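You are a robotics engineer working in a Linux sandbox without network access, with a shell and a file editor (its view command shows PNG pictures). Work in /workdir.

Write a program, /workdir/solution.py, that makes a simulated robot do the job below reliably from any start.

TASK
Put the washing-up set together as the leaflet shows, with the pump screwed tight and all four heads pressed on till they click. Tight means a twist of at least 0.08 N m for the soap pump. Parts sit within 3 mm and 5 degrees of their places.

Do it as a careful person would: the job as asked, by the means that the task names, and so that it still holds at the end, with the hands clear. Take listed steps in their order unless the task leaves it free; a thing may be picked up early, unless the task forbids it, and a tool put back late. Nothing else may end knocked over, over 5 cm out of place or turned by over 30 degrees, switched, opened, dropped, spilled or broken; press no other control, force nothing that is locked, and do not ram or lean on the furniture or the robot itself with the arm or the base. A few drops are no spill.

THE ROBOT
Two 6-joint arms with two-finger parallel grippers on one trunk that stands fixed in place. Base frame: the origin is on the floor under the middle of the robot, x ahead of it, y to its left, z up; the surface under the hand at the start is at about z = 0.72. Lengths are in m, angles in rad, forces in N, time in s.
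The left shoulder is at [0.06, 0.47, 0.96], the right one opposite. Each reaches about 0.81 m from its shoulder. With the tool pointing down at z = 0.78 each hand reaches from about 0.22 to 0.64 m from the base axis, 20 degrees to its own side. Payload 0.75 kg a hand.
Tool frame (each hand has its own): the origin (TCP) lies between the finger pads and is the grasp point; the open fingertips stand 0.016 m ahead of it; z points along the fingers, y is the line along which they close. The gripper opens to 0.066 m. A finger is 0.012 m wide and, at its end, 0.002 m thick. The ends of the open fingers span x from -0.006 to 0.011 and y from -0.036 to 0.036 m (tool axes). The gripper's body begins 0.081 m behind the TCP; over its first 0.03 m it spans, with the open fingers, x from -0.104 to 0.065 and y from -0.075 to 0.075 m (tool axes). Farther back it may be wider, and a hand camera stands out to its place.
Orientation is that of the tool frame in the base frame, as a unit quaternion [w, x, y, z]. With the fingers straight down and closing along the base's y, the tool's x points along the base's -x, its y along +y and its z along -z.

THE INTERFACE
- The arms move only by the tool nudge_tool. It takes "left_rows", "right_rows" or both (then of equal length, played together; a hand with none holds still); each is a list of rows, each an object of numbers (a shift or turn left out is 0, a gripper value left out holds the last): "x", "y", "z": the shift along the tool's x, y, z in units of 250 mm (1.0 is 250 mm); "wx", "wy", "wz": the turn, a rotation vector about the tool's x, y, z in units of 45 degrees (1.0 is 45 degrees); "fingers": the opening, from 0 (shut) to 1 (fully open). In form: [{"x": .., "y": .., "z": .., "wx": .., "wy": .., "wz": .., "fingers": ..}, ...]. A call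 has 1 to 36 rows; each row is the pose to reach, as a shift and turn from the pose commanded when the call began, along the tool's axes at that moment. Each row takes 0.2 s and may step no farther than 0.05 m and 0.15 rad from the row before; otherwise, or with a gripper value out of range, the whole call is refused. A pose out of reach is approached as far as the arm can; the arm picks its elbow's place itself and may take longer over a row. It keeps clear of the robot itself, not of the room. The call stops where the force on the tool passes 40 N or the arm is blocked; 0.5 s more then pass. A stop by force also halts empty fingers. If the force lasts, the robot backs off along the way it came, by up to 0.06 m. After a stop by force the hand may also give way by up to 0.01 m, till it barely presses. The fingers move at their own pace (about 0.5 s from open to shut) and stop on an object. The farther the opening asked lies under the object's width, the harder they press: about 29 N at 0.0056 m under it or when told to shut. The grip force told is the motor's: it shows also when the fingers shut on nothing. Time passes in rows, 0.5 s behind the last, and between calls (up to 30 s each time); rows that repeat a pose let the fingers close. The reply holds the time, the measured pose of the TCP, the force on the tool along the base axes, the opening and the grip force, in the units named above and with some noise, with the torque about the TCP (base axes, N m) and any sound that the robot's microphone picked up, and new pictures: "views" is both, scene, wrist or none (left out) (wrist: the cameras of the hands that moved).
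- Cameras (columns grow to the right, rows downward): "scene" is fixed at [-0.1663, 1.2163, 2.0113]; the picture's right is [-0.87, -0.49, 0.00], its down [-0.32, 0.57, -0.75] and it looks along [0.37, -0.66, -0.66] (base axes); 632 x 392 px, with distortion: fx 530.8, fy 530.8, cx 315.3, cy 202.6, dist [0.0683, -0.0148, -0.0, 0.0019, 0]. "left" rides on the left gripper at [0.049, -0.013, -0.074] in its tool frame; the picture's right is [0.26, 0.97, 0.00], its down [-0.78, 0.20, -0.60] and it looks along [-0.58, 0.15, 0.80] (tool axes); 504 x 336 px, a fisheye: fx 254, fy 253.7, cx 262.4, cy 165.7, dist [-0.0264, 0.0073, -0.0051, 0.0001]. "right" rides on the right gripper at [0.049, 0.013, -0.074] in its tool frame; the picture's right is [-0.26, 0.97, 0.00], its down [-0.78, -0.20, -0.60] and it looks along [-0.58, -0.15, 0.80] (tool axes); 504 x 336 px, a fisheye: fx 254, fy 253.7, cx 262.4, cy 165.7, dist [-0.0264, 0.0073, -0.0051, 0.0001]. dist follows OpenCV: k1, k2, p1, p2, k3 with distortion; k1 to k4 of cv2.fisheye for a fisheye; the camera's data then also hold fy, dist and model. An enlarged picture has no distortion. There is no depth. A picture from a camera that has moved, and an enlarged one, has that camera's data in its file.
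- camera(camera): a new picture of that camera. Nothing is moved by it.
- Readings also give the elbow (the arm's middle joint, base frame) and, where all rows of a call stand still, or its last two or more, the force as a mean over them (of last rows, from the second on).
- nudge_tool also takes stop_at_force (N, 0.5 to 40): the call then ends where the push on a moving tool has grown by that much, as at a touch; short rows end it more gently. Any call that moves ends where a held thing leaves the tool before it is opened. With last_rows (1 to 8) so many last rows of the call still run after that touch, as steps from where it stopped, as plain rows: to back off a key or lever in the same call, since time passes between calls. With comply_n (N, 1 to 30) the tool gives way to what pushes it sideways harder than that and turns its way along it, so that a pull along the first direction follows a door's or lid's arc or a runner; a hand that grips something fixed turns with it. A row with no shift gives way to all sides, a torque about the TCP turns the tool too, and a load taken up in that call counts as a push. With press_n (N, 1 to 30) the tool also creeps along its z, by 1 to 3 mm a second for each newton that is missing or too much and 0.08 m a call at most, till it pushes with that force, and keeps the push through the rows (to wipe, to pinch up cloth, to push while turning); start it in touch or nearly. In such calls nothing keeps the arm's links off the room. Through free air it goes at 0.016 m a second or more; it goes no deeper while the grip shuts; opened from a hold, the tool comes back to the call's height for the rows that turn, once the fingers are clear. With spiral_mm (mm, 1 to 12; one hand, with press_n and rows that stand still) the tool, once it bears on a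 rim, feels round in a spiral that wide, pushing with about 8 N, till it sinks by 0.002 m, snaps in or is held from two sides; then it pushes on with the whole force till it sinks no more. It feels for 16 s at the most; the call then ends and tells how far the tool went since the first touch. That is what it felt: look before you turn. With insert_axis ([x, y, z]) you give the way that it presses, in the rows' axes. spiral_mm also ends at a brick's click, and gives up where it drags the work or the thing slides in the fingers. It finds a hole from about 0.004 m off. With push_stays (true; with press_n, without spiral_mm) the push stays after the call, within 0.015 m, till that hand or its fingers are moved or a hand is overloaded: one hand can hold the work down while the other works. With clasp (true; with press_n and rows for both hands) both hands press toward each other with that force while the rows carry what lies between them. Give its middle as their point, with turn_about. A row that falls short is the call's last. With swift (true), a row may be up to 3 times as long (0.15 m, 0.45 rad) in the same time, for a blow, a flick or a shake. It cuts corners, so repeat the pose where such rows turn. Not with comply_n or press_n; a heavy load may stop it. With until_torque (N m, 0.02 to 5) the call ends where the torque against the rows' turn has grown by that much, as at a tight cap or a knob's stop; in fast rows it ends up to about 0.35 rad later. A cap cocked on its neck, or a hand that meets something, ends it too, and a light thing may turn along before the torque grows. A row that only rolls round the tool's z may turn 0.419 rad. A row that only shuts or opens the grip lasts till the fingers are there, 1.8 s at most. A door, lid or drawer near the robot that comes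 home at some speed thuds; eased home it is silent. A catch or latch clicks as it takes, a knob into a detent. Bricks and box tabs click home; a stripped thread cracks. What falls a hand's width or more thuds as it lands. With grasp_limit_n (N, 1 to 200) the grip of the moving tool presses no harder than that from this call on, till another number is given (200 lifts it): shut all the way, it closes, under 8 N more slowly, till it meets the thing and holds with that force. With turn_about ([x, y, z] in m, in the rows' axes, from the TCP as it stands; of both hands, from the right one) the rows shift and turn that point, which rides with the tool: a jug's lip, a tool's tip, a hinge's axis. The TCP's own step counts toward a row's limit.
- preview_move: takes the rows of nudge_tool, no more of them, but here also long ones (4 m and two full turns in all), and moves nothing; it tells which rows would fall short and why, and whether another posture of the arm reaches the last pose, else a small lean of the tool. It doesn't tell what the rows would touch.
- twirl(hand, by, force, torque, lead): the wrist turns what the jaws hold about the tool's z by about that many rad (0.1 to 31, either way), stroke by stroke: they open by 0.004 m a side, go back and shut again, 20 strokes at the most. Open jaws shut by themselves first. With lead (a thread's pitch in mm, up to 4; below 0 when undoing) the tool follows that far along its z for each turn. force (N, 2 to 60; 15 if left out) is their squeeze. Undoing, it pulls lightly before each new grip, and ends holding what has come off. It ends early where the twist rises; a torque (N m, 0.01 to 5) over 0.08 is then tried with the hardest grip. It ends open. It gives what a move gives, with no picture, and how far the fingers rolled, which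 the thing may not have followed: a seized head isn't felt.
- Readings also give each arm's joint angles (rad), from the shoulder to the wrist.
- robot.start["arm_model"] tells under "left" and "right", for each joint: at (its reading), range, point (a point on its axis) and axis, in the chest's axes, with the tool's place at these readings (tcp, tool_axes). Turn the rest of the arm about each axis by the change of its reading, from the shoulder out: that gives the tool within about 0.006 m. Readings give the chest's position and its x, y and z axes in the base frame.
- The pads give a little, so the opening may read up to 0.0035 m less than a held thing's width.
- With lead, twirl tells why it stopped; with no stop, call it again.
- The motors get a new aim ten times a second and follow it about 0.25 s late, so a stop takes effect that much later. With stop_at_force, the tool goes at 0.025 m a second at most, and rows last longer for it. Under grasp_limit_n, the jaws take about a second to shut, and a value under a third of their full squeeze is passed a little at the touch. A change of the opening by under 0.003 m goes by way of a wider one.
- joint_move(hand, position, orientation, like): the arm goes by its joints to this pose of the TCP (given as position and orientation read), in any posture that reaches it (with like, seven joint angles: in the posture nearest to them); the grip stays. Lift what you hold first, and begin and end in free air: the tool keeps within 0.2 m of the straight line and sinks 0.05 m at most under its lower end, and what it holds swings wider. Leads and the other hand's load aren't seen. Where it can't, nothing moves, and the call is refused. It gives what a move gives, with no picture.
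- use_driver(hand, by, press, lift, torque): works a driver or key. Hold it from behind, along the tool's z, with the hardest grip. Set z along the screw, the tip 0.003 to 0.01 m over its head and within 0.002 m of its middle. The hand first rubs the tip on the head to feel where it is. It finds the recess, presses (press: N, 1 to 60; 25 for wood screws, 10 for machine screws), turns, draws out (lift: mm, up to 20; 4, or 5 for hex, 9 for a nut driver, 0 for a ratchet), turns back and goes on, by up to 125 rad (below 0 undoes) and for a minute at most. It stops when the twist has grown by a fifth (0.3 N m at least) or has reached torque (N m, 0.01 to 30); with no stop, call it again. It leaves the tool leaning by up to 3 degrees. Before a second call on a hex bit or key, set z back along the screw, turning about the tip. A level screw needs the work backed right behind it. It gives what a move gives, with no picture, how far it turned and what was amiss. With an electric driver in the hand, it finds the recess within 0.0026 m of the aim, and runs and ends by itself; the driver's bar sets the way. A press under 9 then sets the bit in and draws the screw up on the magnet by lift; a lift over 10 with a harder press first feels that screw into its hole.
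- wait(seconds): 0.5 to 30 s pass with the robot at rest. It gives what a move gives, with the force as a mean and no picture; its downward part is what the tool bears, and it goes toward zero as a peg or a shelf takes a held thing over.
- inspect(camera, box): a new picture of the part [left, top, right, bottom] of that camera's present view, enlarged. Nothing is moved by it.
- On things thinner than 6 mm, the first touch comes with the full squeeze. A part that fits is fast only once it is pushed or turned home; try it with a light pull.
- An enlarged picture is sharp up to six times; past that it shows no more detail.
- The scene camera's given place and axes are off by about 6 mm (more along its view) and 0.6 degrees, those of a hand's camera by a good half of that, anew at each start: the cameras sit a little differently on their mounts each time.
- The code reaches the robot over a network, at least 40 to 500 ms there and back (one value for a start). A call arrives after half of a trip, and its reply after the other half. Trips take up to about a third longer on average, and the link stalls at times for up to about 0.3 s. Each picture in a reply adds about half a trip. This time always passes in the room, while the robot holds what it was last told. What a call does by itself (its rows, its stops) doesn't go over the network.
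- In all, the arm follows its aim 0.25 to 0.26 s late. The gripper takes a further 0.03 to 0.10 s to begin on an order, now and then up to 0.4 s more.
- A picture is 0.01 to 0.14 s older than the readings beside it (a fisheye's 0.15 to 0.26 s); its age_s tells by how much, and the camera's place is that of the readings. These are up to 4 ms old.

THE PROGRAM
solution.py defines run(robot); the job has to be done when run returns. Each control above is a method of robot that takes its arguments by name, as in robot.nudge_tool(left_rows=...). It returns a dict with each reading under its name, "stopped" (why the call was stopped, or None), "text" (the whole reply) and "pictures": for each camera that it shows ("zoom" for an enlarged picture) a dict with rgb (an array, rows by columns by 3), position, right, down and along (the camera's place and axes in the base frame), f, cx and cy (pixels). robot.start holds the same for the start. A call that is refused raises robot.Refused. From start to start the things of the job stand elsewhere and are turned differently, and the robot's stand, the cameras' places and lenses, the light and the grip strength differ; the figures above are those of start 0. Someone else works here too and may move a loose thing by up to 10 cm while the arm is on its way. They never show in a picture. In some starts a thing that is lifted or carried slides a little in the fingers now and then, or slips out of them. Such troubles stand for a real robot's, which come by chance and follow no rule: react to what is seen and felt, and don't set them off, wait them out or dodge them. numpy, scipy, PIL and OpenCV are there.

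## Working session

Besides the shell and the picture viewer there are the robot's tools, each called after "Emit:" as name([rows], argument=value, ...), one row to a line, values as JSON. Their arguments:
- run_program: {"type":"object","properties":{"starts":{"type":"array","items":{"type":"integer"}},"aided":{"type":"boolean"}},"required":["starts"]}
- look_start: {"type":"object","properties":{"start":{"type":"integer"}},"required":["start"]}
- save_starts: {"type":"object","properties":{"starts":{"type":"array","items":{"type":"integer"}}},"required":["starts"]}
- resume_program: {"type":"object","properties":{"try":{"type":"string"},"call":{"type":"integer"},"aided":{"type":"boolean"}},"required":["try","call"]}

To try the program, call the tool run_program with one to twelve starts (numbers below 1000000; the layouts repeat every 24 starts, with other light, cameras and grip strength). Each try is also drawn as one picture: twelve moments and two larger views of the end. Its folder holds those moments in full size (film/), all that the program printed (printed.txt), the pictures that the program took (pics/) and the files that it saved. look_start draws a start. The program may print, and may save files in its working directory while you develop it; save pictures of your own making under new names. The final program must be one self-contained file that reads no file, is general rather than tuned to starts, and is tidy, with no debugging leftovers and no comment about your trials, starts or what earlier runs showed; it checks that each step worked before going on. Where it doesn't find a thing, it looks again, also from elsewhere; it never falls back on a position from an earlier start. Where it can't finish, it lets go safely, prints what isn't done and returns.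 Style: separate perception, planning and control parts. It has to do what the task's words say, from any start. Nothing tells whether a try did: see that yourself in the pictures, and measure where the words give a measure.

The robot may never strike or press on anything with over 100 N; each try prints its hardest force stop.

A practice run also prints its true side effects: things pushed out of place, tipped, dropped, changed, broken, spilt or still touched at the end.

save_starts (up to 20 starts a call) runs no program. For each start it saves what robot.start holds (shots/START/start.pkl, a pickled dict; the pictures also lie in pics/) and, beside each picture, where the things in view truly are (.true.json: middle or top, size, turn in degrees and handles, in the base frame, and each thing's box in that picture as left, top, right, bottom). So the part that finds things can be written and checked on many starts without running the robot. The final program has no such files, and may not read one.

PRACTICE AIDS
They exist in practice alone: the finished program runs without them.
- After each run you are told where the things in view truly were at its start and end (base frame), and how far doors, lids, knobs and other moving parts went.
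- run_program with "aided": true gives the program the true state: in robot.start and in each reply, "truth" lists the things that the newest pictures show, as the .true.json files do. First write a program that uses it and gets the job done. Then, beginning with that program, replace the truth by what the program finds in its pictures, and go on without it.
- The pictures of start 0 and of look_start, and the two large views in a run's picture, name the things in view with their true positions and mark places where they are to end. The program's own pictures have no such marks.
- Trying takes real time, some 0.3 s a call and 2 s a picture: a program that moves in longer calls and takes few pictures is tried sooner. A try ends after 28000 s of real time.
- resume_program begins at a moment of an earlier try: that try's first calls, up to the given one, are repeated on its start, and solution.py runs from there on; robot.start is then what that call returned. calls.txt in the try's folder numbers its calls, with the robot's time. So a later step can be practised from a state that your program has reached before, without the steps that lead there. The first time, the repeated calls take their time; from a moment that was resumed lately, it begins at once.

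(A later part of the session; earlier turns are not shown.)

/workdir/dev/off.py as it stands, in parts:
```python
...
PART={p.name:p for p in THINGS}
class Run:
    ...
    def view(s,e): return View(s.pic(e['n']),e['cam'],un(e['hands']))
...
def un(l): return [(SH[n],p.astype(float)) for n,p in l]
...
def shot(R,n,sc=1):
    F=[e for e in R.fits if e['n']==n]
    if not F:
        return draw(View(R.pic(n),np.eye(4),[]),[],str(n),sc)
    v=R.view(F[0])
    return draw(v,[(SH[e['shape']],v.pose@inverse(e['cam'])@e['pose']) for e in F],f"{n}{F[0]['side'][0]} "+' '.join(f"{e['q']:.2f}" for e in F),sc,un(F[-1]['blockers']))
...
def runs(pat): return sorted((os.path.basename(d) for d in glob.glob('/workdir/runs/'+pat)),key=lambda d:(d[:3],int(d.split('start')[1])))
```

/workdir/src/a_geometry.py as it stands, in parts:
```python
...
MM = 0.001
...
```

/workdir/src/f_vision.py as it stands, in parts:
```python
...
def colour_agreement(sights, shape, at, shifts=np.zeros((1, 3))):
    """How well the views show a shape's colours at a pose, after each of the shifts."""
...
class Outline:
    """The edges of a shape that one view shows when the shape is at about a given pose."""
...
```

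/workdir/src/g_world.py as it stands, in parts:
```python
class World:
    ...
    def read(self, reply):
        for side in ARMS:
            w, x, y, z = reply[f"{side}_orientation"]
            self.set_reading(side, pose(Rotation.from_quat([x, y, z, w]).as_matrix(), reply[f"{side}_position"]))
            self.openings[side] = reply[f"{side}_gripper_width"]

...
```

View /workdir/tmp/a.png

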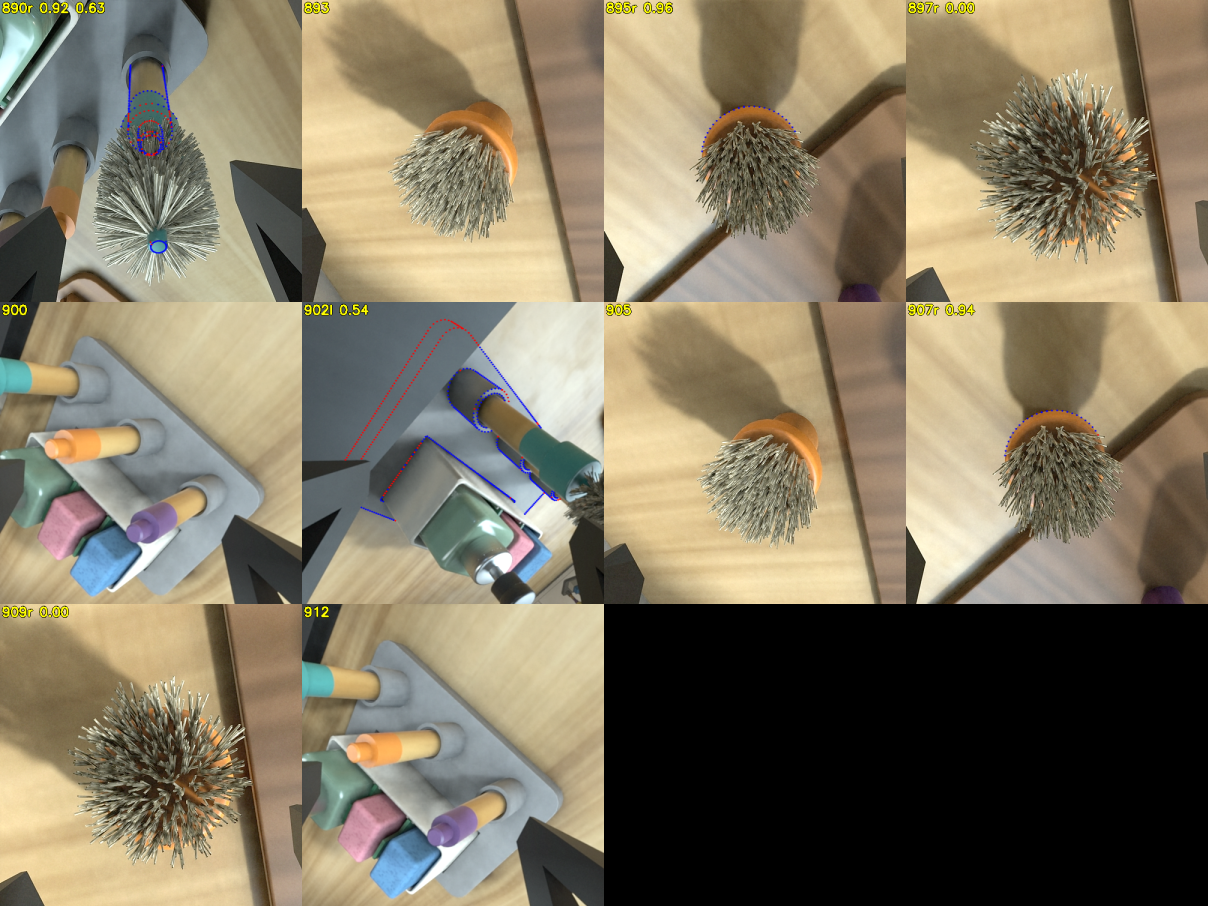

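```bash
cd /workdir && cat src/f_vision.py
```

```text
def camera_pose(picture):
    axes = np.array([picture["right"], picture["down"], picture["along"]]).T
    return pose(Rotation.from_matrix(axes).as_matrix(), picture["position"])


def blur(image, sigma):
    return cv2.GaussianBlur(image, (0, 0), sigma)


def sample(image, pixels, shrunk=1):
    """The values at an array of pixel places, in an image shrunk so many times; zero outside it."""
    flat = ((pixels.reshape(-1, pixels.shape[-2], 2) + 0.5) / shrunk - 0.5).astype(np.float32)
    values = cv2.remap(image, np.clip(flat, -2, 9999), None, cv2.INTER_LINEAR)
    return values.reshape(pixels.shape[:-1] + image.shape[2:])


def shrink(image, times):
    return image if times == 1 else cv2.resize(image, None, fx=1 / times, fy=1 / times, interpolation=cv2.INTER_AREA)


class View:
    """One enlarged picture, free of distortion, and where it was taken from."""

    CONTRAST = 0.025
    OPPONENTS = np.array([[1 / 3, 1 / 3, 1 / 3], [1.2, -1.2, 0], [0.5, 0.5, -1]], np.float32)
    HUES = np.array([[0.58, 0.23, -0.81], [0.81, -1.39, 0.58], [1 / 3, 1 / 3, 1 / 3]], np.float32)

    def __init__(self, picture, at, hands, side=None, joints=None):
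        self.rgb, self.focal = np.asarray(picture["rgb"]), picture["f"]
        self.centre = np.array([picture["cx"], picture["cy"]])
        self.size = np.array(self.rgb.shape[1::-1])
        self.pose, self.hands, self.side, self.joints = at, hands, side, joints
        self._maps = {}

    @property
    def eye(self):
        return self.pose[:3, 3]

    def project(self, points):
        """Pixel places and depths of points in the base frame."""
        local = (points - self.eye) @ self.pose[:3, :3]
        depth = np.maximum(local[..., 2:], 1e-4)
        return local[..., :2] / depth * self.focal + self.centre, depth

    def pixels_on_table(self, length):
        """About how long a length on the table looks."""
        return length * self.focal * max(-self.pose[2, 2], 0.5) / max(self.eye[2] - TABLE, 0.1)

    def frames(self, points):
        pixels = self.project(points)[0]
        return np.all((pixels > 3) & (pixels < self.size - 4), axis=-1)

    def shows(self, points, blockers):
        """Which points lie in the picture with neither a hand nor a blocker before them."""
        seen = self.frames(points)
        seen[seen] = in_sight(self.eye, points[seen], self.hands + blockers)
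        return seen

    @cached_property
    def edges(self):
        """Colour gradients in double-angle form, and their energy, relative to the brightness."""
        image = blur(self.rgb.astype(np.float32), 0.9)
        light = blur(image.mean(axis=2), 6) + 0.25 * image.mean() + 1
        channels = cv2.transform(image, self.OPPONENTS)
        gx, gy = (cv2.Sobel(channels, -1, *order, scale=1 / 8) for order in ((1, 0), (0, 1)))
        xx, yy, xy = (np.einsum("ijk,ijk->ij", a, b) / light ** 2 for a, b in ((gx, gx), (gy, gy), (gx, gy)))
        return np.dstack([xx - yy, 2 * xy, xx + yy]).astype(np.float32)

    def edges_at(self, pixels, width):
        """Edge directions smeared over so many pixels; a lone edge peaks near one."""
        shrunk = width / 1.5
        if width not in self._maps:
            directions = shrink(self.edges[..., :2] / (self.edges[..., 2:] + self.CONTRAST ** 2), shrunk)
            self._maps[width] = blur(directions, 1.5) * np.float32(np.hypot(1, shrunk))
        return sample(self._maps[width], pixels, shrunk)

    @cached_property
    def looks(self):
        """Warmth, tint, brightness against the surroundings and roughness, at a third of the size."""
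        logs = np.log(shrink(self.rgb.astype(np.float32), 3) + 4)
        warmth, tint, light = cv2.split(cv2.transform(logs, self.HUES))
        xx, xy, energy = cv2.split(blur(shrink(self.edges, 3), 1))
        scale = self.pixels_on_table(1 * MM)
        roughness = np.log(max(scale, 1) * np.maximum(energy - np.hypot(xx, xy), 1e-8)) / 2
        return np.dstack([warmth, tint, light - blur(light, 14 * scale), roughness])

    def _density(self, colour):
        mean, deviation = np.array(LOOKS[colour], np.float32)
        return (1 + np.sum(((self.looks - mean) / deviation) ** 2, axis=2) / 8) ** -6 / deviation.prod()

    def likeness(self, colour):
        """For each pixel the chance that it shows this colour rather than the table or a board."""
        if colour not in self._maps:
            ground = sum(weight * self._density(wood) for wood, weight in GROUND.items() if wood != colour) + 15
            self._maps[colour] = 1 - ground / (ground + self._density(colour))
        return self._maps[colour]

    def uncovered(self, shapes):
        """A map that is one where none of the shapes shows, at a third of the size."""
        mask = np.ones(self.looks.shape[:2], np.float32)
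        for shape, at in shapes:
            pixels, depth = self.project(apply(at, shape.corners))
            pixels = pixels[depth[:, 0] > 10 * MM]
            if len(pixels) > 2:
                cv2.fillConvexPoly(mask, cv2.convexHull((pixels / 3).astype(np.int32)), 0)
        return cv2.erode(mask, np.ones((3, 3)))

    def free_memory(self):
        self._maps.clear()
        vars(self).pop("edges", None)


def in_sight(eye, points, blockers):
    seen = np.ones(len(points), bool)
    for shape, at in blockers:
        back = inverse(at)
        seen[seen] = ~shape.hides(apply(back, eye), apply(back, points[seen]))
    return seen


def colour_agreement(sights, shape, at, shifts=np.zeros((1, 3))):
    """How well the views show a shape's colours at a pose, after each of the shifts."""
    points, normals, colours = (values[::3] for values in shape.spots)
    points, normals = apply(at, points), normals @ at[:3, :3].T
    found = {}
    for view, blockers in sights:
        seen = np.sum(normals * unit(view.eye - points), axis=1) > 0.3
        seen[seen] = view.shows(points[seen], [(shape, at)] + blockers)
        for colour in set(colours[seen]):
            pixels = view.project(points[seen & (colours == colour)] + shifts[:, None])[0]
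            found.setdefault(colour, []).append(sample(view.likeness(colour), pixels, 3))
    found = [np.hstack(values) for values in found.values()]
    weights = np.sqrt([values.shape[1] for values in found])
    logs = sum((w * np.log(values.mean(axis=1) + 0.02) for w, values in zip(weights, found)), np.full(len(shifts), -2.0))
    return np.exp(logs / (weights.sum() + 0.5))


def doubled(normals):
    return np.stack([normals[:, 0] ** 2 - normals[:, 1] ** 2, 2 * normals[:, 0] * normals[:, 1]], axis=1)


class Outline:
    """The edges of a shape that one view shows when the shape is at about a given pose."""

    def __init__(self, view, shape, at, blockers, most=2000):
        self.view = view
        index = shape.edges_facing(apply(inverse(at), view.eye))
        index = index[shape.edge_sharp[index]]
        stride = 1 + len(index) // most
        index = index[::stride]
        self.index = index[view.shows(apply(at, shape.edge_points[index]), [(shape, at)] + blockers)]
        self.points, self.steps = shape.edge_points[self.index], shape.edge_steps[self.index] * stride
        self.put(at)

    def put(self, at):
        """Project the edges at this pose, and work out how their pixels move with it."""
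        view, points = self.view, apply(at, self.points)
        self.pixels, depth = view.project(points)
        along = view.project(points + self.steps @ at[:3, :3].T)[0] - self.pixels
        self.lengths, self.normals = norm(along, axis=1), unit(along)[:, ::-1] * [1, -1]
        slide = (view.focal * view.pose[:3, :2].T
                 - (self.pixels - view.centre)[..., None] * view.pose[:3, 2]) / depth[..., None]
        self.flow = np.concatenate([slide, np.cross((points - at[:3, 3])[:, None], slide)], axis=2)
        self.scale = view.focal / np.median(depth) if len(depth) else 1.0

    def score(self, twists, width, count=120):
        """How well the smeared edges of the picture agree after each of many small twists."""
        share = (np.arange(count) + 0.5) / count * self.lengths.sum()
        some = np.searchsorted(np.cumsum(self.lengths), share)
        pixels = self.pixels[some] + (twists @ self.flow[some].reshape(-1, 6).T).reshape(len(twists), -1, 2)
        found = self.view.edges_at(pixels, width)
        return np.clip(np.einsum("ijk,jk->ij", found, doubled(self.normals[some])), -0.2, 1).mean(axis=1)

    def match(self, reach):
        """For each edge point the way along its normal to an edge of the picture, and a weight."""
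        reach = int(max(reach, 0.8 * MM * self.scale))
        offsets = np.arange(-reach - 1, reach + 2.0)
        found = sample(self.view.edges, self.pixels[:, None] + self.normals[:, None] * offsets[:, None])
        strength = np.sqrt(np.maximum(np.einsum("ijk,ik->ij", found[..., :2], doubled(self.normals)), 0))
        before, here, after = strength[:, :-2], strength[:, 1:-1], strength[:, 2:]
        peak = (here > before) & (here >= after)
        way = offsets[1:-1] + np.where(peak, (before - after) / np.minimum(2 * (before - 2 * here + after), -1e-9), 0)
        weight = peak * here ** 2 / (here ** 2 + View.CONTRAST ** 2) * np.exp(-2 * (way / reach) ** 2)
        best = np.arange(len(way)), weight.argmax(axis=1)
        return way[best], weight[best]


@dataclass
class Fit:
    pose: np.ndarray
    quality: float = 0.0                # the share of the expected edges that the pictures show
    twist: np.ndarray = None            # from the guess to where the pictures alone put it
    information: np.ndarray = None
    surprise: float = 0.0               # squared distance from the guess, in deviations
    length: float = 0.0                 # of the expected edges, in all the views


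class Matcher:
    """Fits a shape to one or more views, starting from a guess with a covariance."""

    INDEPENDENT = 14        # an outline counts as no more than this many measurements

    def __init__(self, views, shape, guess, covariance, blockers=()):
        self.views, self.shape, self.blockers = views, shape, list(blockers)
        self.guess, self.covariance = guess, covariance + spread(0.02, 0.01)
        self.stiffness = np.linalg.inv(self.covariance)
        self.random = np.random.default_rng(0)

    def outlines(self, at):
        found = (Outline(view, self.shape, at, self.blockers) for view in self.views)
        return [outline for outline in found if outline.lengths.sum() > 25]

    def fit(self):
        outlines = self.outlines(self.guess)
        if not outlines:
            return Fit(self.guess)
        fits = [self.refine(moved(self.guess, twist)) for twist in self._search(outlines)]
        return max(fits, key=lambda fit: fit.quality - 0.003 * fit.surprise)

    def _draw(self, covariance, count):
        return self.random.standard_normal((count, 6)) @ np.linalg.cholesky(covariance).T

    def _search(self, outlines):
        """A few distinct promising twists, from a swarm that narrows as the edges sharpen."""
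        flow = np.concatenate([outline.flow for outline in outlines]).reshape(-1, 6)
        metric = flow.T @ flow / len(flow)
        unsure = np.sqrt(np.trace(metric @ self.covariance))
        swarm = np.vstack([np.zeros(6), self._draw(2 * self.covariance, 800)])
        for width in [w for w in (12, 6, 6, 3) if w < unsure / 1.5] + [3, 1.5, 1.5]:
            score = np.mean([outline.score(swarm, width) for outline in outlines], axis=0)
            score -= 0.003 * np.sum(swarm @ self.stiffness * swarm, axis=1)
            leaders = self._distinct(swarm[np.argsort(-score)[:200]], metric, width, 12)
            step = np.linalg.inv(3 * self.stiffness + metric / (0.6 * width) ** 2)
            swarm = np.repeat(leaders, 50, axis=0)
            swarm = np.vstack([leaders, swarm + self._draw(step, len(swarm))])
        return self._distinct(np.vstack([leaders[:1], np.zeros(6), leaders]), metric, 3, 3)

    @staticmethod
    def _distinct(twists, metric, apart, count):
        chosen = []
        while len(twists) and len(chosen) < count:
            chosen.append(twists[0])
            away = twists - twists[0]
            twists = twists[np.sum(away @ metric * away, axis=1) > apart ** 2]
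        return np.array(chosen)

    def refine(self, at):
        for reaches in ((7, 5, 5), (4, 3, 3)):
            outlines = self.outlines(at)
            if not outlines:
                return Fit(self.guess)
            for reach in reaches:
                information, pull, quality = self._equations(outlines, at, reach)
                away = twist_between(self.guess, at)
                at = moved(at, np.linalg.solve(information + self.stiffness, pull - self.stiffness @ away))
        twist = away + np.linalg.solve(information + 1e-4 * self.stiffness, pull)
        away = twist_between(self.guess, at)
        return Fit(at, quality, twist, self._tempered(information, at), away @ self.stiffness @ away,
                   sum(outline.lengths.sum() / outline.scale for outline in outlines))

    def _equations(self, outlines, at, reach):
        information, pull, found, expected = np.zeros((6, 6)), np.zeros(6), 0.0, 0.0
        for outline in outlines:
            outline.put(at)
            way, weight = outline.match(reach)
            weight, length = weight * outline.lengths, outline.lengths.sum()
            found, expected = found + weight.sum(), expected + length
            variance = 0.4 ** 2 + (0.15 * MM * outline.scale) ** 2
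            weight *= min(1 / 20, self.INDEPENDENT / length) / variance
            rows = np.einsum("ij,ijk->ik", outline.normals, outline.flow)
            information += rows.T @ (rows * weight[:, None])
            pull += rows.T @ (weight * way)
        return information, pull, found / expected

    def _tempered(self, information, at):
        """Apparent size tells little about distance, as the model's size is a little off."""
        sight = apply(at, self.shape.middle) - self.views[0].eye
        along = np.r_[sight * 0.3 * MM / self.shape.radius, np.zeros(3)]
        return np.linalg.solve(np.eye(6) + information @ np.outer(along, along), information)
```

```bash
cd /workdir && cat dev/harness.py | head -90; sed -n '/^class World/,/^class Eyes/p' src/g_world.py
```

```text
# ---------------------------------------------------------------- dev harness
import pickle, time, traceback, copy
cv2.setNumThreads(1)
np.set_printoptions(precision=2, suppress=True, linewidth=200)
LOG = []; NOTES = []; T0 = time.time()
def note(*a):
    NOTES.append(f"[{REC.n if 'REC' in globals() else 0}] " + ' '.join(str(np.round(x, 2)) if isinstance(x, (float, np.floating, np.ndarray)) else str(x) for x in a))
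def tw(t): return np.r_[t[:3] / MM, t[3:] / DEG]
class Recorder:
    def __init__(s, robot):
        s.robot = robot; s.start = robot.start; s.Refused = robot.Refused; s.n = 0; s.truth = {}; s.spent = 0
        s.keep('start', {}, robot.start)
    def keep(s, name, kw, r):
        r2 = dict(r); r2['pictures'] = {k: {a: b for a, b in p.items() if a != 'rgb'} for k, p in (r.get('pictures') or {}).items()}
        LOG.append(('call', s.n, name, kw, r2))
        seen = {}
        for t in r.get('truth') or []: seen.setdefault(t['name'], []).append(t)
        for k, v in seen.items():
            if len(v) >= len(s.truth.get(k, [])): s.truth[k] = v
        extra = [l for l in r.get('text', '').split('\n') if l and not l.startswith(('stops so', 'hardest press', 'left_', 'right_', 'time_s', 'chest', 'left joints', 'right joints'))]
        if name not in ('inspect', 'start') and (extra or r.get('stopped')): note('TEXT', name, r.get('stopped'), extra)
    def __getattr__(s, name):
        def call(**kw):
            t = time.time(); r = getattr(s.robot, name)(**kw); s.spent += time.time() - t
            s.n += 1; s.keep(name, kw, r); return r
        return call
SHAPE_NAMES = {id(p.shape): p.name for p in THINGS}
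SHAPE_NAMES.update({id(FINGERS[1]): 'f+', id(FINGERS[-1]): 'f-', id(OPEN_FINGERTIPS): 'tips', **{id(a.body): s for s, a in ARMS.items()}})
def named(l): return [(SHAPE_NAMES[id(s)], p.astype(np.float32)) for s, p in l]
_follow = Eyes.follow
def follow(self, view, name, shape, blockers, *a, **k):
    b = self.world.belief
    e = dict(n=REC.n, name=name, shape=SHAPE_NAMES[id(shape)], cam=view.pose, guess=b.pose(name), cov=b.doubt(name, 'picture'), hands=named(view.hands), blockers=named(blockers), side=b.nodes['picture'].parent.split()[0])
    fit = _follow(self, view, name, shape, blockers, *a, **k)
    e.update(pose=fit.pose, q=fit.quality, after=b.pose(name), cam2=view.pose, joints=dict(self.world.joints), info=fit.information, twist=fit.twist); LOG.append(('fit', e))
    note('  see', e['side'][0], name, 'q', fit.quality, 'sur', fit.surprise, 'd', tw(twist_between(e['guess'], fit.pose)), 'sd', tw(np.sqrt(np.diag(e['cov']))).round(1))
    return fit
Eyes.follow = follow
TRUE_NAMES = {'stand': 'stone sink stand', 'holder': 'white sponge holder', 'divider 1': 'green divider', 'divider 2': 'green divider', 'dispenser': 'green soap dispenser', 'pump': 'soap pump', 'pump head': 'pump head', 'blue block': 'blue scouring block', 'pink block': 'pink sponge block', 'teal head': 'teal bottle brush head', 'orange head': 'orange pot brush head', 'purple head': 'purple sponge head', 'beech board': 'beech drying board', 'walnut board': 'walnut drying board', **{c + ' handle': c + ' tipped brush handle' for c in SOCKETS}}
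def true_entry(part, truth=None):
    l = sorted((truth or REC.truth).get(TRUE_NAMES[part.name], []), key=lambda t: t['centre'][0])
    return (l[-1] if part.name == 'divider 2' else l[0]) if l else None
def true_upright(part):
    t = true_entry(part)
    if 'board' in part.name: return shift(*t['centre'][:2], TABLE)
    P = pose(rot_z(t['yaw'] * DEG), t['centre']) @ shift(*-part.shape.middle)
    if part is STAND: P[2, 3] = TABLE
    return P
def run(robot):
    global REC
    REC = Recorder(robot)
    try: main(REC)
    except Exception: note(traceback.format_exc()); print(traceback.format_exc()[-200:])
    finally:
        pickle.dump(LOG, open('log.pkl', 'wb')); open('notes.txt', 'w').write('\n'.join(NOTES) + '\n')
        print('calls', REC.n, 'real', round(time.time() - T0), 'in calls', round(REC.spent), 'cpu', round(time.process_time()))
class World:
    """Where the arms truly are and where the things are, as far as it has been seen."""

    SLACK = spread(0.3, 0.08)
    SHAKE = spread(0.08, 0.03)
    LINK_ERRORS = (spread(3, (0.4, 0.4, 1.1)), spread(0.4, (0.12, 0.6, 0.12)), spread(0.4, (0.12, 0.7, 0.12)),
                   spread(0.4, (0.12, 0.12, 3)), spread(0.3, (0.12, 2, 0.12)), spread(0.7, (0.12, 0.12, 3)))

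    def __init__(self, start):
        self.belief = Belief()
        self.known = set()
        self.readings, self.joints, self.openings, self.held = {}, {}, {}, {}
        for side, arm in ARMS.items():
            parent = None
            for k, error in enumerate(self.LINK_ERRORS):
                self.belief.place(f"{side} link {k}", parent, np.eye(4) if k else shift(*arm.shoulder), error)
                parent = f"{side} link {k}"
            self.belief.place(arm.tool, parent, np.eye(4), self.SLACK)
            self.belief.place(arm.camera, arm.tool, arm.mount, spread((3.5, 3, 4.5), 0.35))
        self.read(start)

    def read(self, reply):
        for side in ARMS:
            w, x, y, z = reply[f"{side}_orientation"]
            self.set_reading(side, pose(Rotation.from_quat([x, y, z, w]).as_matrix(), reply[f"{side}_position"]))
            self.openings[side] = reply[f"{side}_gripper_width"]

    def set_reading(self, side, reading):
        arm = ARMS[side]
        joints = arm.solve(reading)
        way = norm(joints - self.joints.get(side, joints))
        self.readings[side], self.joints[side] = reading, joints
        for k, step in enumerate(arm.steps(joints)):
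            self.belief.nodes[f"{side} link {k}"].onward = step
        self.belief.fade(arm.tool, np.exp(-way / 0.5), self.SLACK)

    def tool(self, side):
        return self.belief.pose(ARMS[side].tool)

    def mount(self, side):
        return self.belief.nodes[ARMS[side].camera].local

    def tool_at(self, side, joints):
        """Where the tool truly is at these joint readings."""
        tool = np.eye(4)
        for k, step in enumerate(ARMS[side].steps(joints)):
            tool = tool @ self.belief.nodes[f"{side} link {k}"].local @ step
        return tool @ self.belief.nodes[ARMS[side].tool].local

    def joints_for(self, side, tool):
        """What the joints read when the tool truly has this pose."""
        arm, reading = ARMS[side], tool
        for _ in range(3):
            joints = arm.solve(reading)
            reading = arm.forward(joints) @ inverse(self.tool_at(side, joints)) @ tool
        return arm.solve(reading)

    def pose(self, part):
        return self.belief.pose(part.name)

    def middle(self, part):
        return apply(self.pose(part), part.shape.middle)

    def table_middle(self):
        """Midway between the boards; until they are seen, the walls are taken to be near."""
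        if {BEECH, WALNUT} <= self.known:
            return (self.pose(BEECH) + self.pose(WALNUT))[:2, 3] / 2
        return np.array([0.55, 0.0])

    def on_table(self, points, margin=0.0):
        """Whether points are over the open table top."""
        x, y = np.moveaxis(points[..., :2] - self.table_middle(), -1, 0)
        by_leaflet = (x > LEAFLET_FOOT + 8 * MM - margin) & (np.abs(y) < LEAFLET_HALF_WIDTH + margin)
        return ((points[..., 0] > BASE_FRONT + margin) & (x < TABLE_BACK - margin)
                & (np.abs(y) < TABLE_HALF_WIDTH - margin) & ~by_leaflet)

    def floor(self, points):
        """The height of the table, a board or the stand's slab under points."""
        height = np.full(points.shape[:-1], TABLE)
        for slab in self.known & set(THICKNESSES):
            local = apply(inverse(self.pose(slab)), points)[..., :2]
            height += THICKNESSES[slab] * np.all(np.abs(local) < slab.shape.corners.max(axis=0)[:2], axis=-1)
        return height

    def gap(self, part, at):
        """How far a part at this pose floats over the table or board."""
        points = apply(at, part.spots[0])
        return (points[:, 2] - self.floor(points)).min()

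    def seated_pose(self, seat):
        """Where the part is to be; one that sits on the round pump faces as the holder does."""
        below = self.pose(seat.on)
        if seat.on is PUMP:
            below = pose(rot_between(UP, below[:3, 2]) @ rot_z(yaw_of(self.pose(HOLDER))), below[:3, 3])
        return below @ pose(rot_z(seat.turn * DEG), np.array(seat.place) * MM)

    def misfit(self, seat):
        """How far a part's middle is from its place, and by what angle it is turned from it."""
        at = self.pose(seat.part)
        goal = seat.part.nearest_like(self.seated_pose(seat), at)
        return norm(apply(goal, seat.part.shape.middle) - self.middle(seat.part)), norm(twist_between(at, goal)[3:])

    def put(self, part, local, covariance, parent=None):
        self.belief.place(part.name, parent, local, covariance)
        self.known.add(part)

    def settle(self, seat, height=0.0):
        """A part that is let go in its seat stands upright there; only a loose one can be off the middle."""
        local, loose = inverse(self.pose(seat.on)) @ self.pose(seat.part), seat.joint == "loose"
        if local[2, 2] < 0:
            local = local @ seat.part.symmetries[-1]
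        place = np.array(seat.place) * MM + UP * height
        if loose:
            place[:2] = local[:2, 3]
        play = 1.5 if loose else 0.3
        self.put(seat.part, pose(rot_between(local[:3, 2], UP) @ local[:3, :3], place),
                 spread((play, play, 0.3 if loose else 1.2), (0.4, 0.4, 2.5)), seat.on.name)

    def in_seat(self, seat):
        return seat.part in self.known and self.belief.nodes[seat.part.name].parent == seat.on.name

    def forget(self, part):
        """The part is no longer where it was; its old place is kept as a hint for the search."""
        self.belief.attach(part.name, None)
        self.known.discard(part)

    def jump(self, part):
        """How a part may have moved unseen: slid between the fingertips, or been nudged where it stands."""
        side = self.holder_of(part)
        if part is STAND:
            return spread((2, 2, 0.05), (0.02, 0.02, 2))
        if self.belief.nodes[part.name].parent == HOLDER.name:
            return spread((2, 2, 0.7), (0.3, 0.3, 4))
        if side is None:
            return spread(2, 3)
        pinch = self.tool(side) @ shift(*PINCH_POINT)
        into = carry_twist(pinch[:3, 3], self.pose(part)[:3, 3]) @ both(pinch[:3, :3])
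        return into @ spread((2.5, 0.6, 2.5), (2, 5, 2)) @ into.T

    def riders(self, part):
        """All that has been fitted onto a part."""
        first = [other for other in THINGS if other in self.known and self.belief.nodes[other.name].parent == part.name]
        return first + [rider for other in first for rider in self.riders(other)]

    def holder_of(self, part):
        return next((side for side, held in self.held.items() if held is part), None)

    def shapes(self, without=()):
        return [(part.shape, self.pose(part)) for part in THINGS if part in self.known and part not in without]

    def hands(self):
        return [item for side, arm in ARMS.items() for item in arm.hand_shapes(self.tool(side), self.openings[side])]


class Eyes:
```

```bash
cd /workdir && sed -n '1,400p' src/c_parts.py
```

```text
TABLE = 0.72
BOARD_THICKNESS = 9 * MM
SOCKETS = {"teal": (-65, 45), "orange": (0, 45), "purple": (65, 45)}
SLOTS = (-11, 28)
COLLAR_EDGE = 76 * MM                           # from the end of the pump's tube
TABLE_BACK, TABLE_HALF_WIDTH = 0.33, 0.6        # from midway between the boards, as is the leaflet
LEAFLET_FOOT, LEAFLET_HALF_WIDTH, LEAFLET_SLOPE = 0.132, 0.215, 1.6
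BASE_FRONT, BASE_TOP = 0.19, 0.835              # the robot's own base
LOOKS = {                                       # warmth, tint, brightness, roughness: means and deviations
    "table": ((0.24, -0.07, 0.1, -4.7), (0.13, 0.03, 0.18, 0.6)),
    "beech": ((0.31, -0.01, 0.0, -4.4), (0.17, 0.04, 0.33, 0.8)),
    "walnut": ((0.19, 0.04, 0.0, -4.3), (0.18, 0.03, 0.20, 0.6)),
    "stone": ((-0.14, -0.04, 0.0, -4.2), (0.08, 0.03, 0.36, 0.8)),
    "white": ((0.02, -0.04, 0.1, -4.0), (0.11, 0.04, 0.32, 0.8)),
    "black": ((0.04, -0.03, -0.7, -3.1), (0.18, 0.04, 0.45, 0.7)),
    "chrome": ((0.07, -0.03, 0.0, -2.9), (0.13, 0.035, 0.40, 0.6)),
    "tube": ((-0.06, -0.03, 0.5, -3.6), (0.08, 0.03, 0.28, 1.0)),
    "bristle": ((0.13, -0.06, -0.1, -2.7), (0.13, 0.045, 0.37, 0.35)),
    "wood": ((0.63, -0.09, 0.0, -3.3), (0.12, 0.04, 0.40, 0.8)),
    "blue": ((-0.56, -0.23, 0.0, -3.9), (0.14, 0.05, 0.40, 0.8)),
    "green": ((0.03, -0.55, -0.3, -3.5), (0.12, 0.15, 0.35, 0.8)),
    "mint": ((-0.03, -0.25, 0.1, -4.0), (0.16, 0.06, 0.40, 0.9)),
    "pink": ((0.13, 0.38, 0.1, -4.0), (0.14, 0.06, 0.40, 0.8)),
    "yellow": ((0.61, -0.33, 0.2, -3.8), (0.15, 0.05, 0.40, 0.8)),
    "teal": ((-0.26, -0.48, -0.1, -3.1), (0.17, 0.15, 0.40, 0.7)),
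    "orange": ((0.88, 0.00, -0.1, -3.0), (0.26, 0.08, 0.40, 0.7)),
    "purple": ((-0.10, 0.39, -0.1, -3.1), (0.14, 0.15, 0.40, 0.7)),
}
GROUND = {"table": 4, "beech": 1, "walnut": 1}


def rounded_box(colour, half_x, half_y, radius, height, fillet):
    insets = [(fillet * (1 - np.cos(a)), fillet * (1 - np.sin(a))) for a in np.linspace(0, np.pi / 2, 4)]
    insets += [(height - z, d) for z, d in reversed(insets)]
    return [colour] + [ring(z, half_x - d, half_y - d, radius - d + 0.01, steps=3) for z, d in insets]


def stand_shape():
    slab = ["stone", ring(2.5, 100, 70, 14.3), ring(20, 99.9, 69.9, 14.3),
            ring(20, 68.85, 30.9, 0.01, (0, -27)), ring(11.9, 68.85, 30.9, 0.01, (0, -27))]
    return Shape(slab, *[turned("stone", (13.45, 20), (13.55, 55.3), (10.8, 55.3), (10.4, 20), centre=at)
                         for at in SOCKETS.values()])


def holder_shape():
    box = ["white"] + [ring(z, 68 - d, 30 - d, 4 - d, steps=4)
                       for z, d in ((0, 0), (61.6, 0), (61.6, 2.5), (3.8, 2.5))]
    ribs = [block("white", *sorted((x + a * 2, x + a * 3.6)), *sorted((b * 27.5, b * 25.3)), 3.8, 61)
            for x in SLOTS for a in (-1, 1) for b in (-1, 1)]
    return Shape(box, *ribs)


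def divider_shape():
    half = [(26.4, 0), (26.4, 59), (12.8, 59), (11, 78)]
    outline = half + [(-x, z) for x, z in reversed(half)]
    return Shape(["green"] + [np.array([(x, y, z) for x, z in outline]) * MM for y in (1.5, -1.5)])


def dispenser_shape():
    neck = [ring(z, r, steps=3) for r, z in ((11.9, 88), (11.9, 101), (8.2, 101), (8.2, 70))]
    return Shape(rounded_box("mint", 24, 24, 8.7, 88, 2.8) + neck)


def pump_shape():
    return Shape(turned("tube", (3, 0), (3, 89), "chrome", (12.9, 89), (12.9, 76), (15.3, 76),
                        (15.3, 92.2), (14.2, 93.3), (3.4, 93.3), (3.4, 115)))


def pump_head_shape():
    return Shape(turned("black", (10.1, 0), (10.1, 11), (11, 12), (11, 19), (10, 20)),
                 block("black", -3.7, 3.7, -31.8, -10.3, 14, 20), spacing=1 * MM)


def handle_shape(colour):
    return Shape(turned("wood", (9, 0), (9, 78), colour, (9, 100), (4.9, 100), (4.9, 110), (3.9, 111)))


def board_shape(colour, *fittings):
    return Shape([colour, ring(0, 140, 130, 15), ring(9, 140, 130, 15)], *fittings, spacing=4 * MM)


@dataclass
class Pinch:
    """A place to pinch a part at; measures in mm and degrees."""
    height: float
    width: float
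    angles: tuple                   # from where the fingers may come: 0 is from the top, 180 from below
    turn: float = 0                 # of the closing line, from the part's y
    x: float = 0
    y: float = 0
    cost: float = 0
    firm: bool = True               # good enough for fitting the part


@dataclass(eq=False)
class Part:
    """A thing on the table. Its frame has the origin under its foot and z upward."""
    name: str
    shape: Shape
    fold: int                       # it looks the same this often in a turn about z; 0 if round
    rests: tuple = ((0, 0),)        # the (tilt, spin) in degrees that it can lie in
    pinches: tuple = ()
    clarity: float = 0.4            # the least share of its edges that a picture of it shows
    reversible: bool = False        # it looks the same upside down
    look_alikes: tuple = ()         # turns (about x, about z) in degrees that leave its outer outline about the same

    @cached_property
    def symmetries(self):
        turns = rot_z(np.linspace(0, 2 * np.pi, self.fold or 24, endpoint=False))
        return pose(np.concatenate([turns, turns @ rot_x(np.pi)]) if self.reversible else turns,
                    self.shape.middle * UP) @ shift(z=-self.shape.middle[2])

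    @cached_property
    def cloud(self):
        return self.shape.scatter(int(self.shape.areas.sum() / (1.4 * MM) ** 2))[0]

    @property
    def spots(self):
        return self.shape.spots

    @cached_property
    def telling_colours(self):
        return set(self.shape.colours) - {"wood", "tube"}

    @cached_property
    def telling_points(self):
        points, _, colours = self.spots
        return points[np.isin(colours, list(self.telling_colours))]

    @cached_property
    def mark(self):
        return self.telling_points.mean(axis=0)

    @cached_property
    def mark_size(self):
        return np.sqrt(self.telling_points.var(axis=0).mean())

    def nearest_like(self, goal, at):
        """Of the poses that look the same as the goal, the one that is least turned from this one."""
        if not self.fold:
            return pose(rot_between(at[:3, 2], goal[:3, 2]) @ at[:3, :3], goal[:3, 3])
        return max(goal @ self.symmetries, key=lambda like: np.sum(like[:3, :3] * at[:3, :3]))

    def resting(self, rest, yaw, spot, floor=TABLE):
        """The pose in which it lies on the floor with its mark over the spot."""
        rotation = rot_z(yaw) @ rot_x(rest[0] * DEG) @ rot_z(rest[1] * DEG)
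        place = np.r_[spot[:2] - (rotation @ self.mark)[:2], floor - (self.shape.corners @ rotation[2]).min()]
        return pose(rotation, place)


def sponge_block(colour):
    pinches = [Pinch(z, width, angles, turn, cost=cost) for width, turn in ((46, 0), (29, 90))
               for z, angles, cost in ((72, (0, 130), 0), (55, (0, 180), 0.1))]
    return Part(f"{colour} block", Shape(rounded_box(colour, 14.5, 23, 4, 85, 4)), 2,
                ((0, 0), (90, 90), (90, 0)), pinches, clarity=0.6, reversible=True)


def brush_head(colour, lying_tilt, pinches, *top):
    shape = Shape(turned(colour, (5.2, 12), (5.2, 1.5), (7, 0), (12, 0), (12, 20), *top))
    return Part(f"{colour} head", shape, 0, ((0, 0), (lying_tilt, 0), (180, 0)),
                [*pinches, Pinch(10, 24, (90, 180), cost=0.2)], clarity=0.5)


STAND = Part("stand", stand_shape(), 1, pinches=[Pinch(38, 27, (0, 60), turn, y=45) for turn in range(0, 360, 15)])
HOLDER = Part("holder", holder_shape(), 1, ((0, 0), (90, 0), (90, 180)), [
    Pinch(46, 60, (-70, 70)), *[Pinch(46, 60, (-70, 70), 0, x, cost=0.7, firm=False) for x in (-35, 35)],
    *[Pinch(51, 2.5, (-50, 50), 90, x, cost=1, firm=False) for x in (-66.7, 66.7)]],
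    look_alikes=tuple(itertools.product((0, 90, 180, 270), (0, 180))))
DIVIDERS = [Part(f"divider {n}", divider_shape(), 2, ((0, 0), (90, 0)), [
    Pinch(67, 3, (0, 90)), Pinch(45, 3, (0, 180), cost=0.3), Pinch(25, 3, (60, 180), cost=0.3)], clarity=0.5)
    for n in (1, 2)]
DISPENSER = Part("dispenser", dispenser_shape(), 4, ((0, 0), (90, 0)), [
    Pinch(73, 48, (0, 110)), Pinch(45, 48, (0, 180), cost=0.1), Pinch(28, 48, (50, 180), cost=0.2)], clarity=0.48)
PUMP = Part("pump", pump_shape(), 0, ((90, 0), (80, 0)), [
    Pinch(85, 31, (0, 150)), Pinch(62, 6, (80, 150), cost=0.3, firm=False), Pinch(104, 7, (0, 100), cost=0.6, firm=False)])
PUMP_HEAD = Part("pump head", pump_head_shape(), 1, ((0, 0), (30, 0), (180, 0), (90, 77), (90, -77)), [
    Pinch(12, 21.5, (-180, 170), 90), Pinch(16, 43, (-180, 170), y=-10.4, cost=1, firm=False),
    *[Pinch(12, 21.5, (-180, 170), 90 + skew, cost=abs(skew) / 60, firm=False) for skew in (-35, -20, 20, 35)]])
BLOCKS = {colour: sponge_block(colour) for colour in ("blue", "pink")}
HANDLES = {colour: Part(f"{colour} handle", handle_shape(colour), 0, ((0, 0), (90, 0)), [
    Pinch(86, 18, (0, 120)), Pinch(55, 18, (0, 180), cost=0.2)], clarity=0.55) for colour in SOCKETS}
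HEADS = {
    "teal": brush_head("teal", 90, [Pinch(38, 36, (0, 180)), Pinch(54, 36, (0, 180), cost=0.2)],
                       (2, 20), (2, 25), "bristle", (17.6, 25), (17.6, 67), (2.2, 67), "teal", (2.2, 70)),
    "orange": brush_head("orange", 85, [Pinch(30, 42, (0, 180))], (20, 25), (20, 31), "bristle", (23, 51)),
    "purple": brush_head("purple", 90, [Pinch(36, 38, (0, 180)), Pinch(50, 38, (0, 180), cost=0.2)],
                         "yellow", (14, 20), (19, 24), (19, 58), (17.9, 62), (15, 64.9), (11, 66)),
}
BEECH = Part("beech board", board_shape(
    "beech", *[block("beech", x + a, x + a + 6, -120, -20, 9, 20.5) for x in (-105, -45) for a in (-8.1, 2.1)],
    turned("beech", (10.9, 9), (10.9, 59), (3.7, 59), (3.7, 9), centre=(100, -95))), 1)
WALNUT = Part("walnut board", board_shape(
    "walnut", *[turned("walnut", (14.8, 9), (14.8, 34), (10.6, 34), (10.6, 9), centre=(95, y)) for y in (-80, 0, 80)]), 1)
LOOSE = [DISPENSER, *BLOCKS.values(), *DIVIDERS, HOLDER, HANDLES["teal"], HANDLES["purple"], HEADS["purple"],
         HANDLES["orange"], HEADS["teal"], HEADS["orange"], PUMP_HEAD, PUMP]       # the easiest to tell apart first
THINGS = [STAND, WALNUT, BEECH, *LOOSE]
THICKNESSES = {BEECH: BOARD_THICKNESS, WALNUT: BOARD_THICKNESS, STAND: 20 * MM}


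@dataclass(eq=False)
class Seat:
    """Where a part belongs on another; measures in mm and degrees."""
    part: Part
    on: Part
    place: tuple
    ledges: tuple                   # the heights over its place at which it can catch on the way down
    play: float                     # how far off it may come in
    turn: float = 0
    joint: str = "loose"            # or "click" or "screw"
    proud: float = 0                # how far over its place it rests till it is pressed or screwed home

    @property
    def hover(self):
        return (self.ledges[0] + 20) * MM

    @property
    def roomy(self):
        """Whether the part can stand in its seat and yet be too far from its place."""
        return self.joint == "loose" and self.play > 2


LEAFLET = [
    Seat(HOLDER, STAND, (0, -27, 12), (8,), 0.9),
    *[Seat(divider, HOLDER, (x, 0, 3.8), (58,), 0.5, 90) for divider, x in zip(DIVIDERS, SLOTS)],
    Seat(DISPENSER, HOLDER, (-39, 0, 3.8), (78, 58), 2.5),
    Seat(PUMP, DISPENSER, (0, 0, 13.6), (87,), 2.5, joint="screw", proud=9),
    Seat(PUMP_HEAD, PUMP, (0, 0, 105), (10,), 0.8, joint="click", proud=5),
    Seat(BLOCKS["blue"], HOLDER, (47.5, 0, 3.8), (78, 58), 2.5),
    Seat(BLOCKS["pink"], HOLDER, (8.5, 0, 3.8), (88, 78, 58), 2.5),
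    *[Seat(HANDLES[colour], STAND, (*at, 20), (35,), 1.5) for colour, at in SOCKETS.items()],
    *[Seat(HEADS[colour], HANDLES[colour], (0, 0, 100), (11,), 1.5, joint="click", proud=5) for colour in SOCKETS]]
```

```bash
cd /workdir && cat > dev/g1.py <<'E'
exec(open('/workdir/dev/off.py').read())
for rn in runs(sys.argv[1]):
    R=Run(rn)
    for e in R.fits:
        if e['shape'] not in PART or 'board' in e['shape']: continue
        p=PART[e['shape']]
        if e['q']>p.clarity+0.1: continue
        v=R.view(e);B=un(e['blockers'])
        o=Outline(v,p.shape,e['guess'],B);L=o.lengths.sum()/o.scale/MM
        c=colour_agreement([(v,B)],p.shape,e['guess'],np.array([(0,0,0),(.03,0,0),(0,.03,0),(-.03,0,0),(0,-.03,0)]))
        print(rn,e['n'],e['side'][0],e['shape'],'q %.2f'%e['q'],'FAIL' if e['q']<p.clarity else '','L %.0f'%L,c)
E
python dev/g1.py '032*' | awk '{print}' | cut -c1-110 | head -120
```

```text
032_start0 763 l stand q 0.50  L 1188 [0.49 0.42 0.37 0.38 0.44]
032_start0 773 l stand q 0.48  L 1087 [0.49 0.38 0.39 0.38 0.44]
032_start0 778 l stand q 0.50  L 1071 [0.5  0.38 0.39 0.37 0.44]
032_start2 705 l stand q 0.20 FAIL L 806 [0.56 0.42 0.42 0.54 0.52]
032_start2 748 l stand q 0.25 FAIL L 1158 [0.56 0.45 0.48 0.53 0.48]
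032_start2 814 r teal head q 0.47 FAIL L 17 [0.22 0.05 0.21 0.02 0.11]
032_start4 835 r pink block q 0.69  L 92 [0.27 0.02 0.12 0.07 0.05]
032_start4 909 l stand q 0.01 FAIL L 790 [0.54 0.52 0.38 0.5  0.55]
032_start4 952 l stand q 0.38 FAIL L 1284 [0.58 0.42 0.49 0.57 0.47]
032_start6 172 r stand q 0.32 FAIL L 682 [0.39 0.36 0.28 0.33 0.3 ]
032_start6 897 r orange head q 0.00 FAIL L 0 [0.2  0.06 0.07 0.12 0.07]
032_start6 909 r orange head q 0.00 FAIL L 0 [0.2  0.07 0.05 0.09 0.07]
032_start6 921 r orange head q 0.00 FAIL L 0 [0.19 0.07 0.04 0.08 0.09]
032_start6 933 r orange head q 0.00 FAIL L 0 [0.19 0.05 0.05 0.09 0.1 ]
032_start6 945 r orange head q 0.00 FAIL L 0 [0.29 0.07 0.06 0.09 0.1 ]
032_start6 957 r orange head q 0.00 FAIL L 0 [0.25 0.07 0.06 0.07 0.09]
032_start6 969 r orange head q 0.00 FAIL L 0 [0.22 0.08 0.06 0.1  0.12]
032_start9 1029 r purple handle q 0.00 FAIL L 0 [0.02 0.02 0.02 0.02 0.02]
```

```bash
cd /workdir && cat show.py | head -30; cat > dev/g2.py <<'E'
exec(open('/workdir/dev/off.py').read())
ims=[]
for a in sys.argv[3:]:
    rn,ns=a.split(':');R=Run(rn)
    for n in ns.split(','): ims.append(shot(R,int(n)))
sc=float(sys.argv[2]);c=int(sys.argv[1])
ims=[cv2.resize(i,(int(504*sc),int(504*sc)),interpolation=cv2.INTER_AREA) for i in ims]
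while len(ims)%c: ims.append(ims[0]*0)
cv2.imwrite('/workdir/tmp/a.png',np.vstack([np.hstack(ims[k:k+c]) for k in range(0,len(ims),c)]))
E
python dev/g2.py 4 0.65 032_start2:705,748,814 032_start4:909,952 032_start6:172 032_start9:1029 032_start0:773
```

```text
exec(open('/workdir/dev/off.py').read())
R=Run(sys.argv[1]);cols=int(sys.argv[2]);sc=float(sys.argv[3]);N=[]
for a in sys.argv[4:]:
    lo,_,hi=a.partition('-');N+=[n for n in R.shots if int(lo)<=n<=int(hi or lo)]
mont([shot(R,n,max(sc,1)) for n in N],'/workdir/tmp/a.png',cols,min(sc,1))
```

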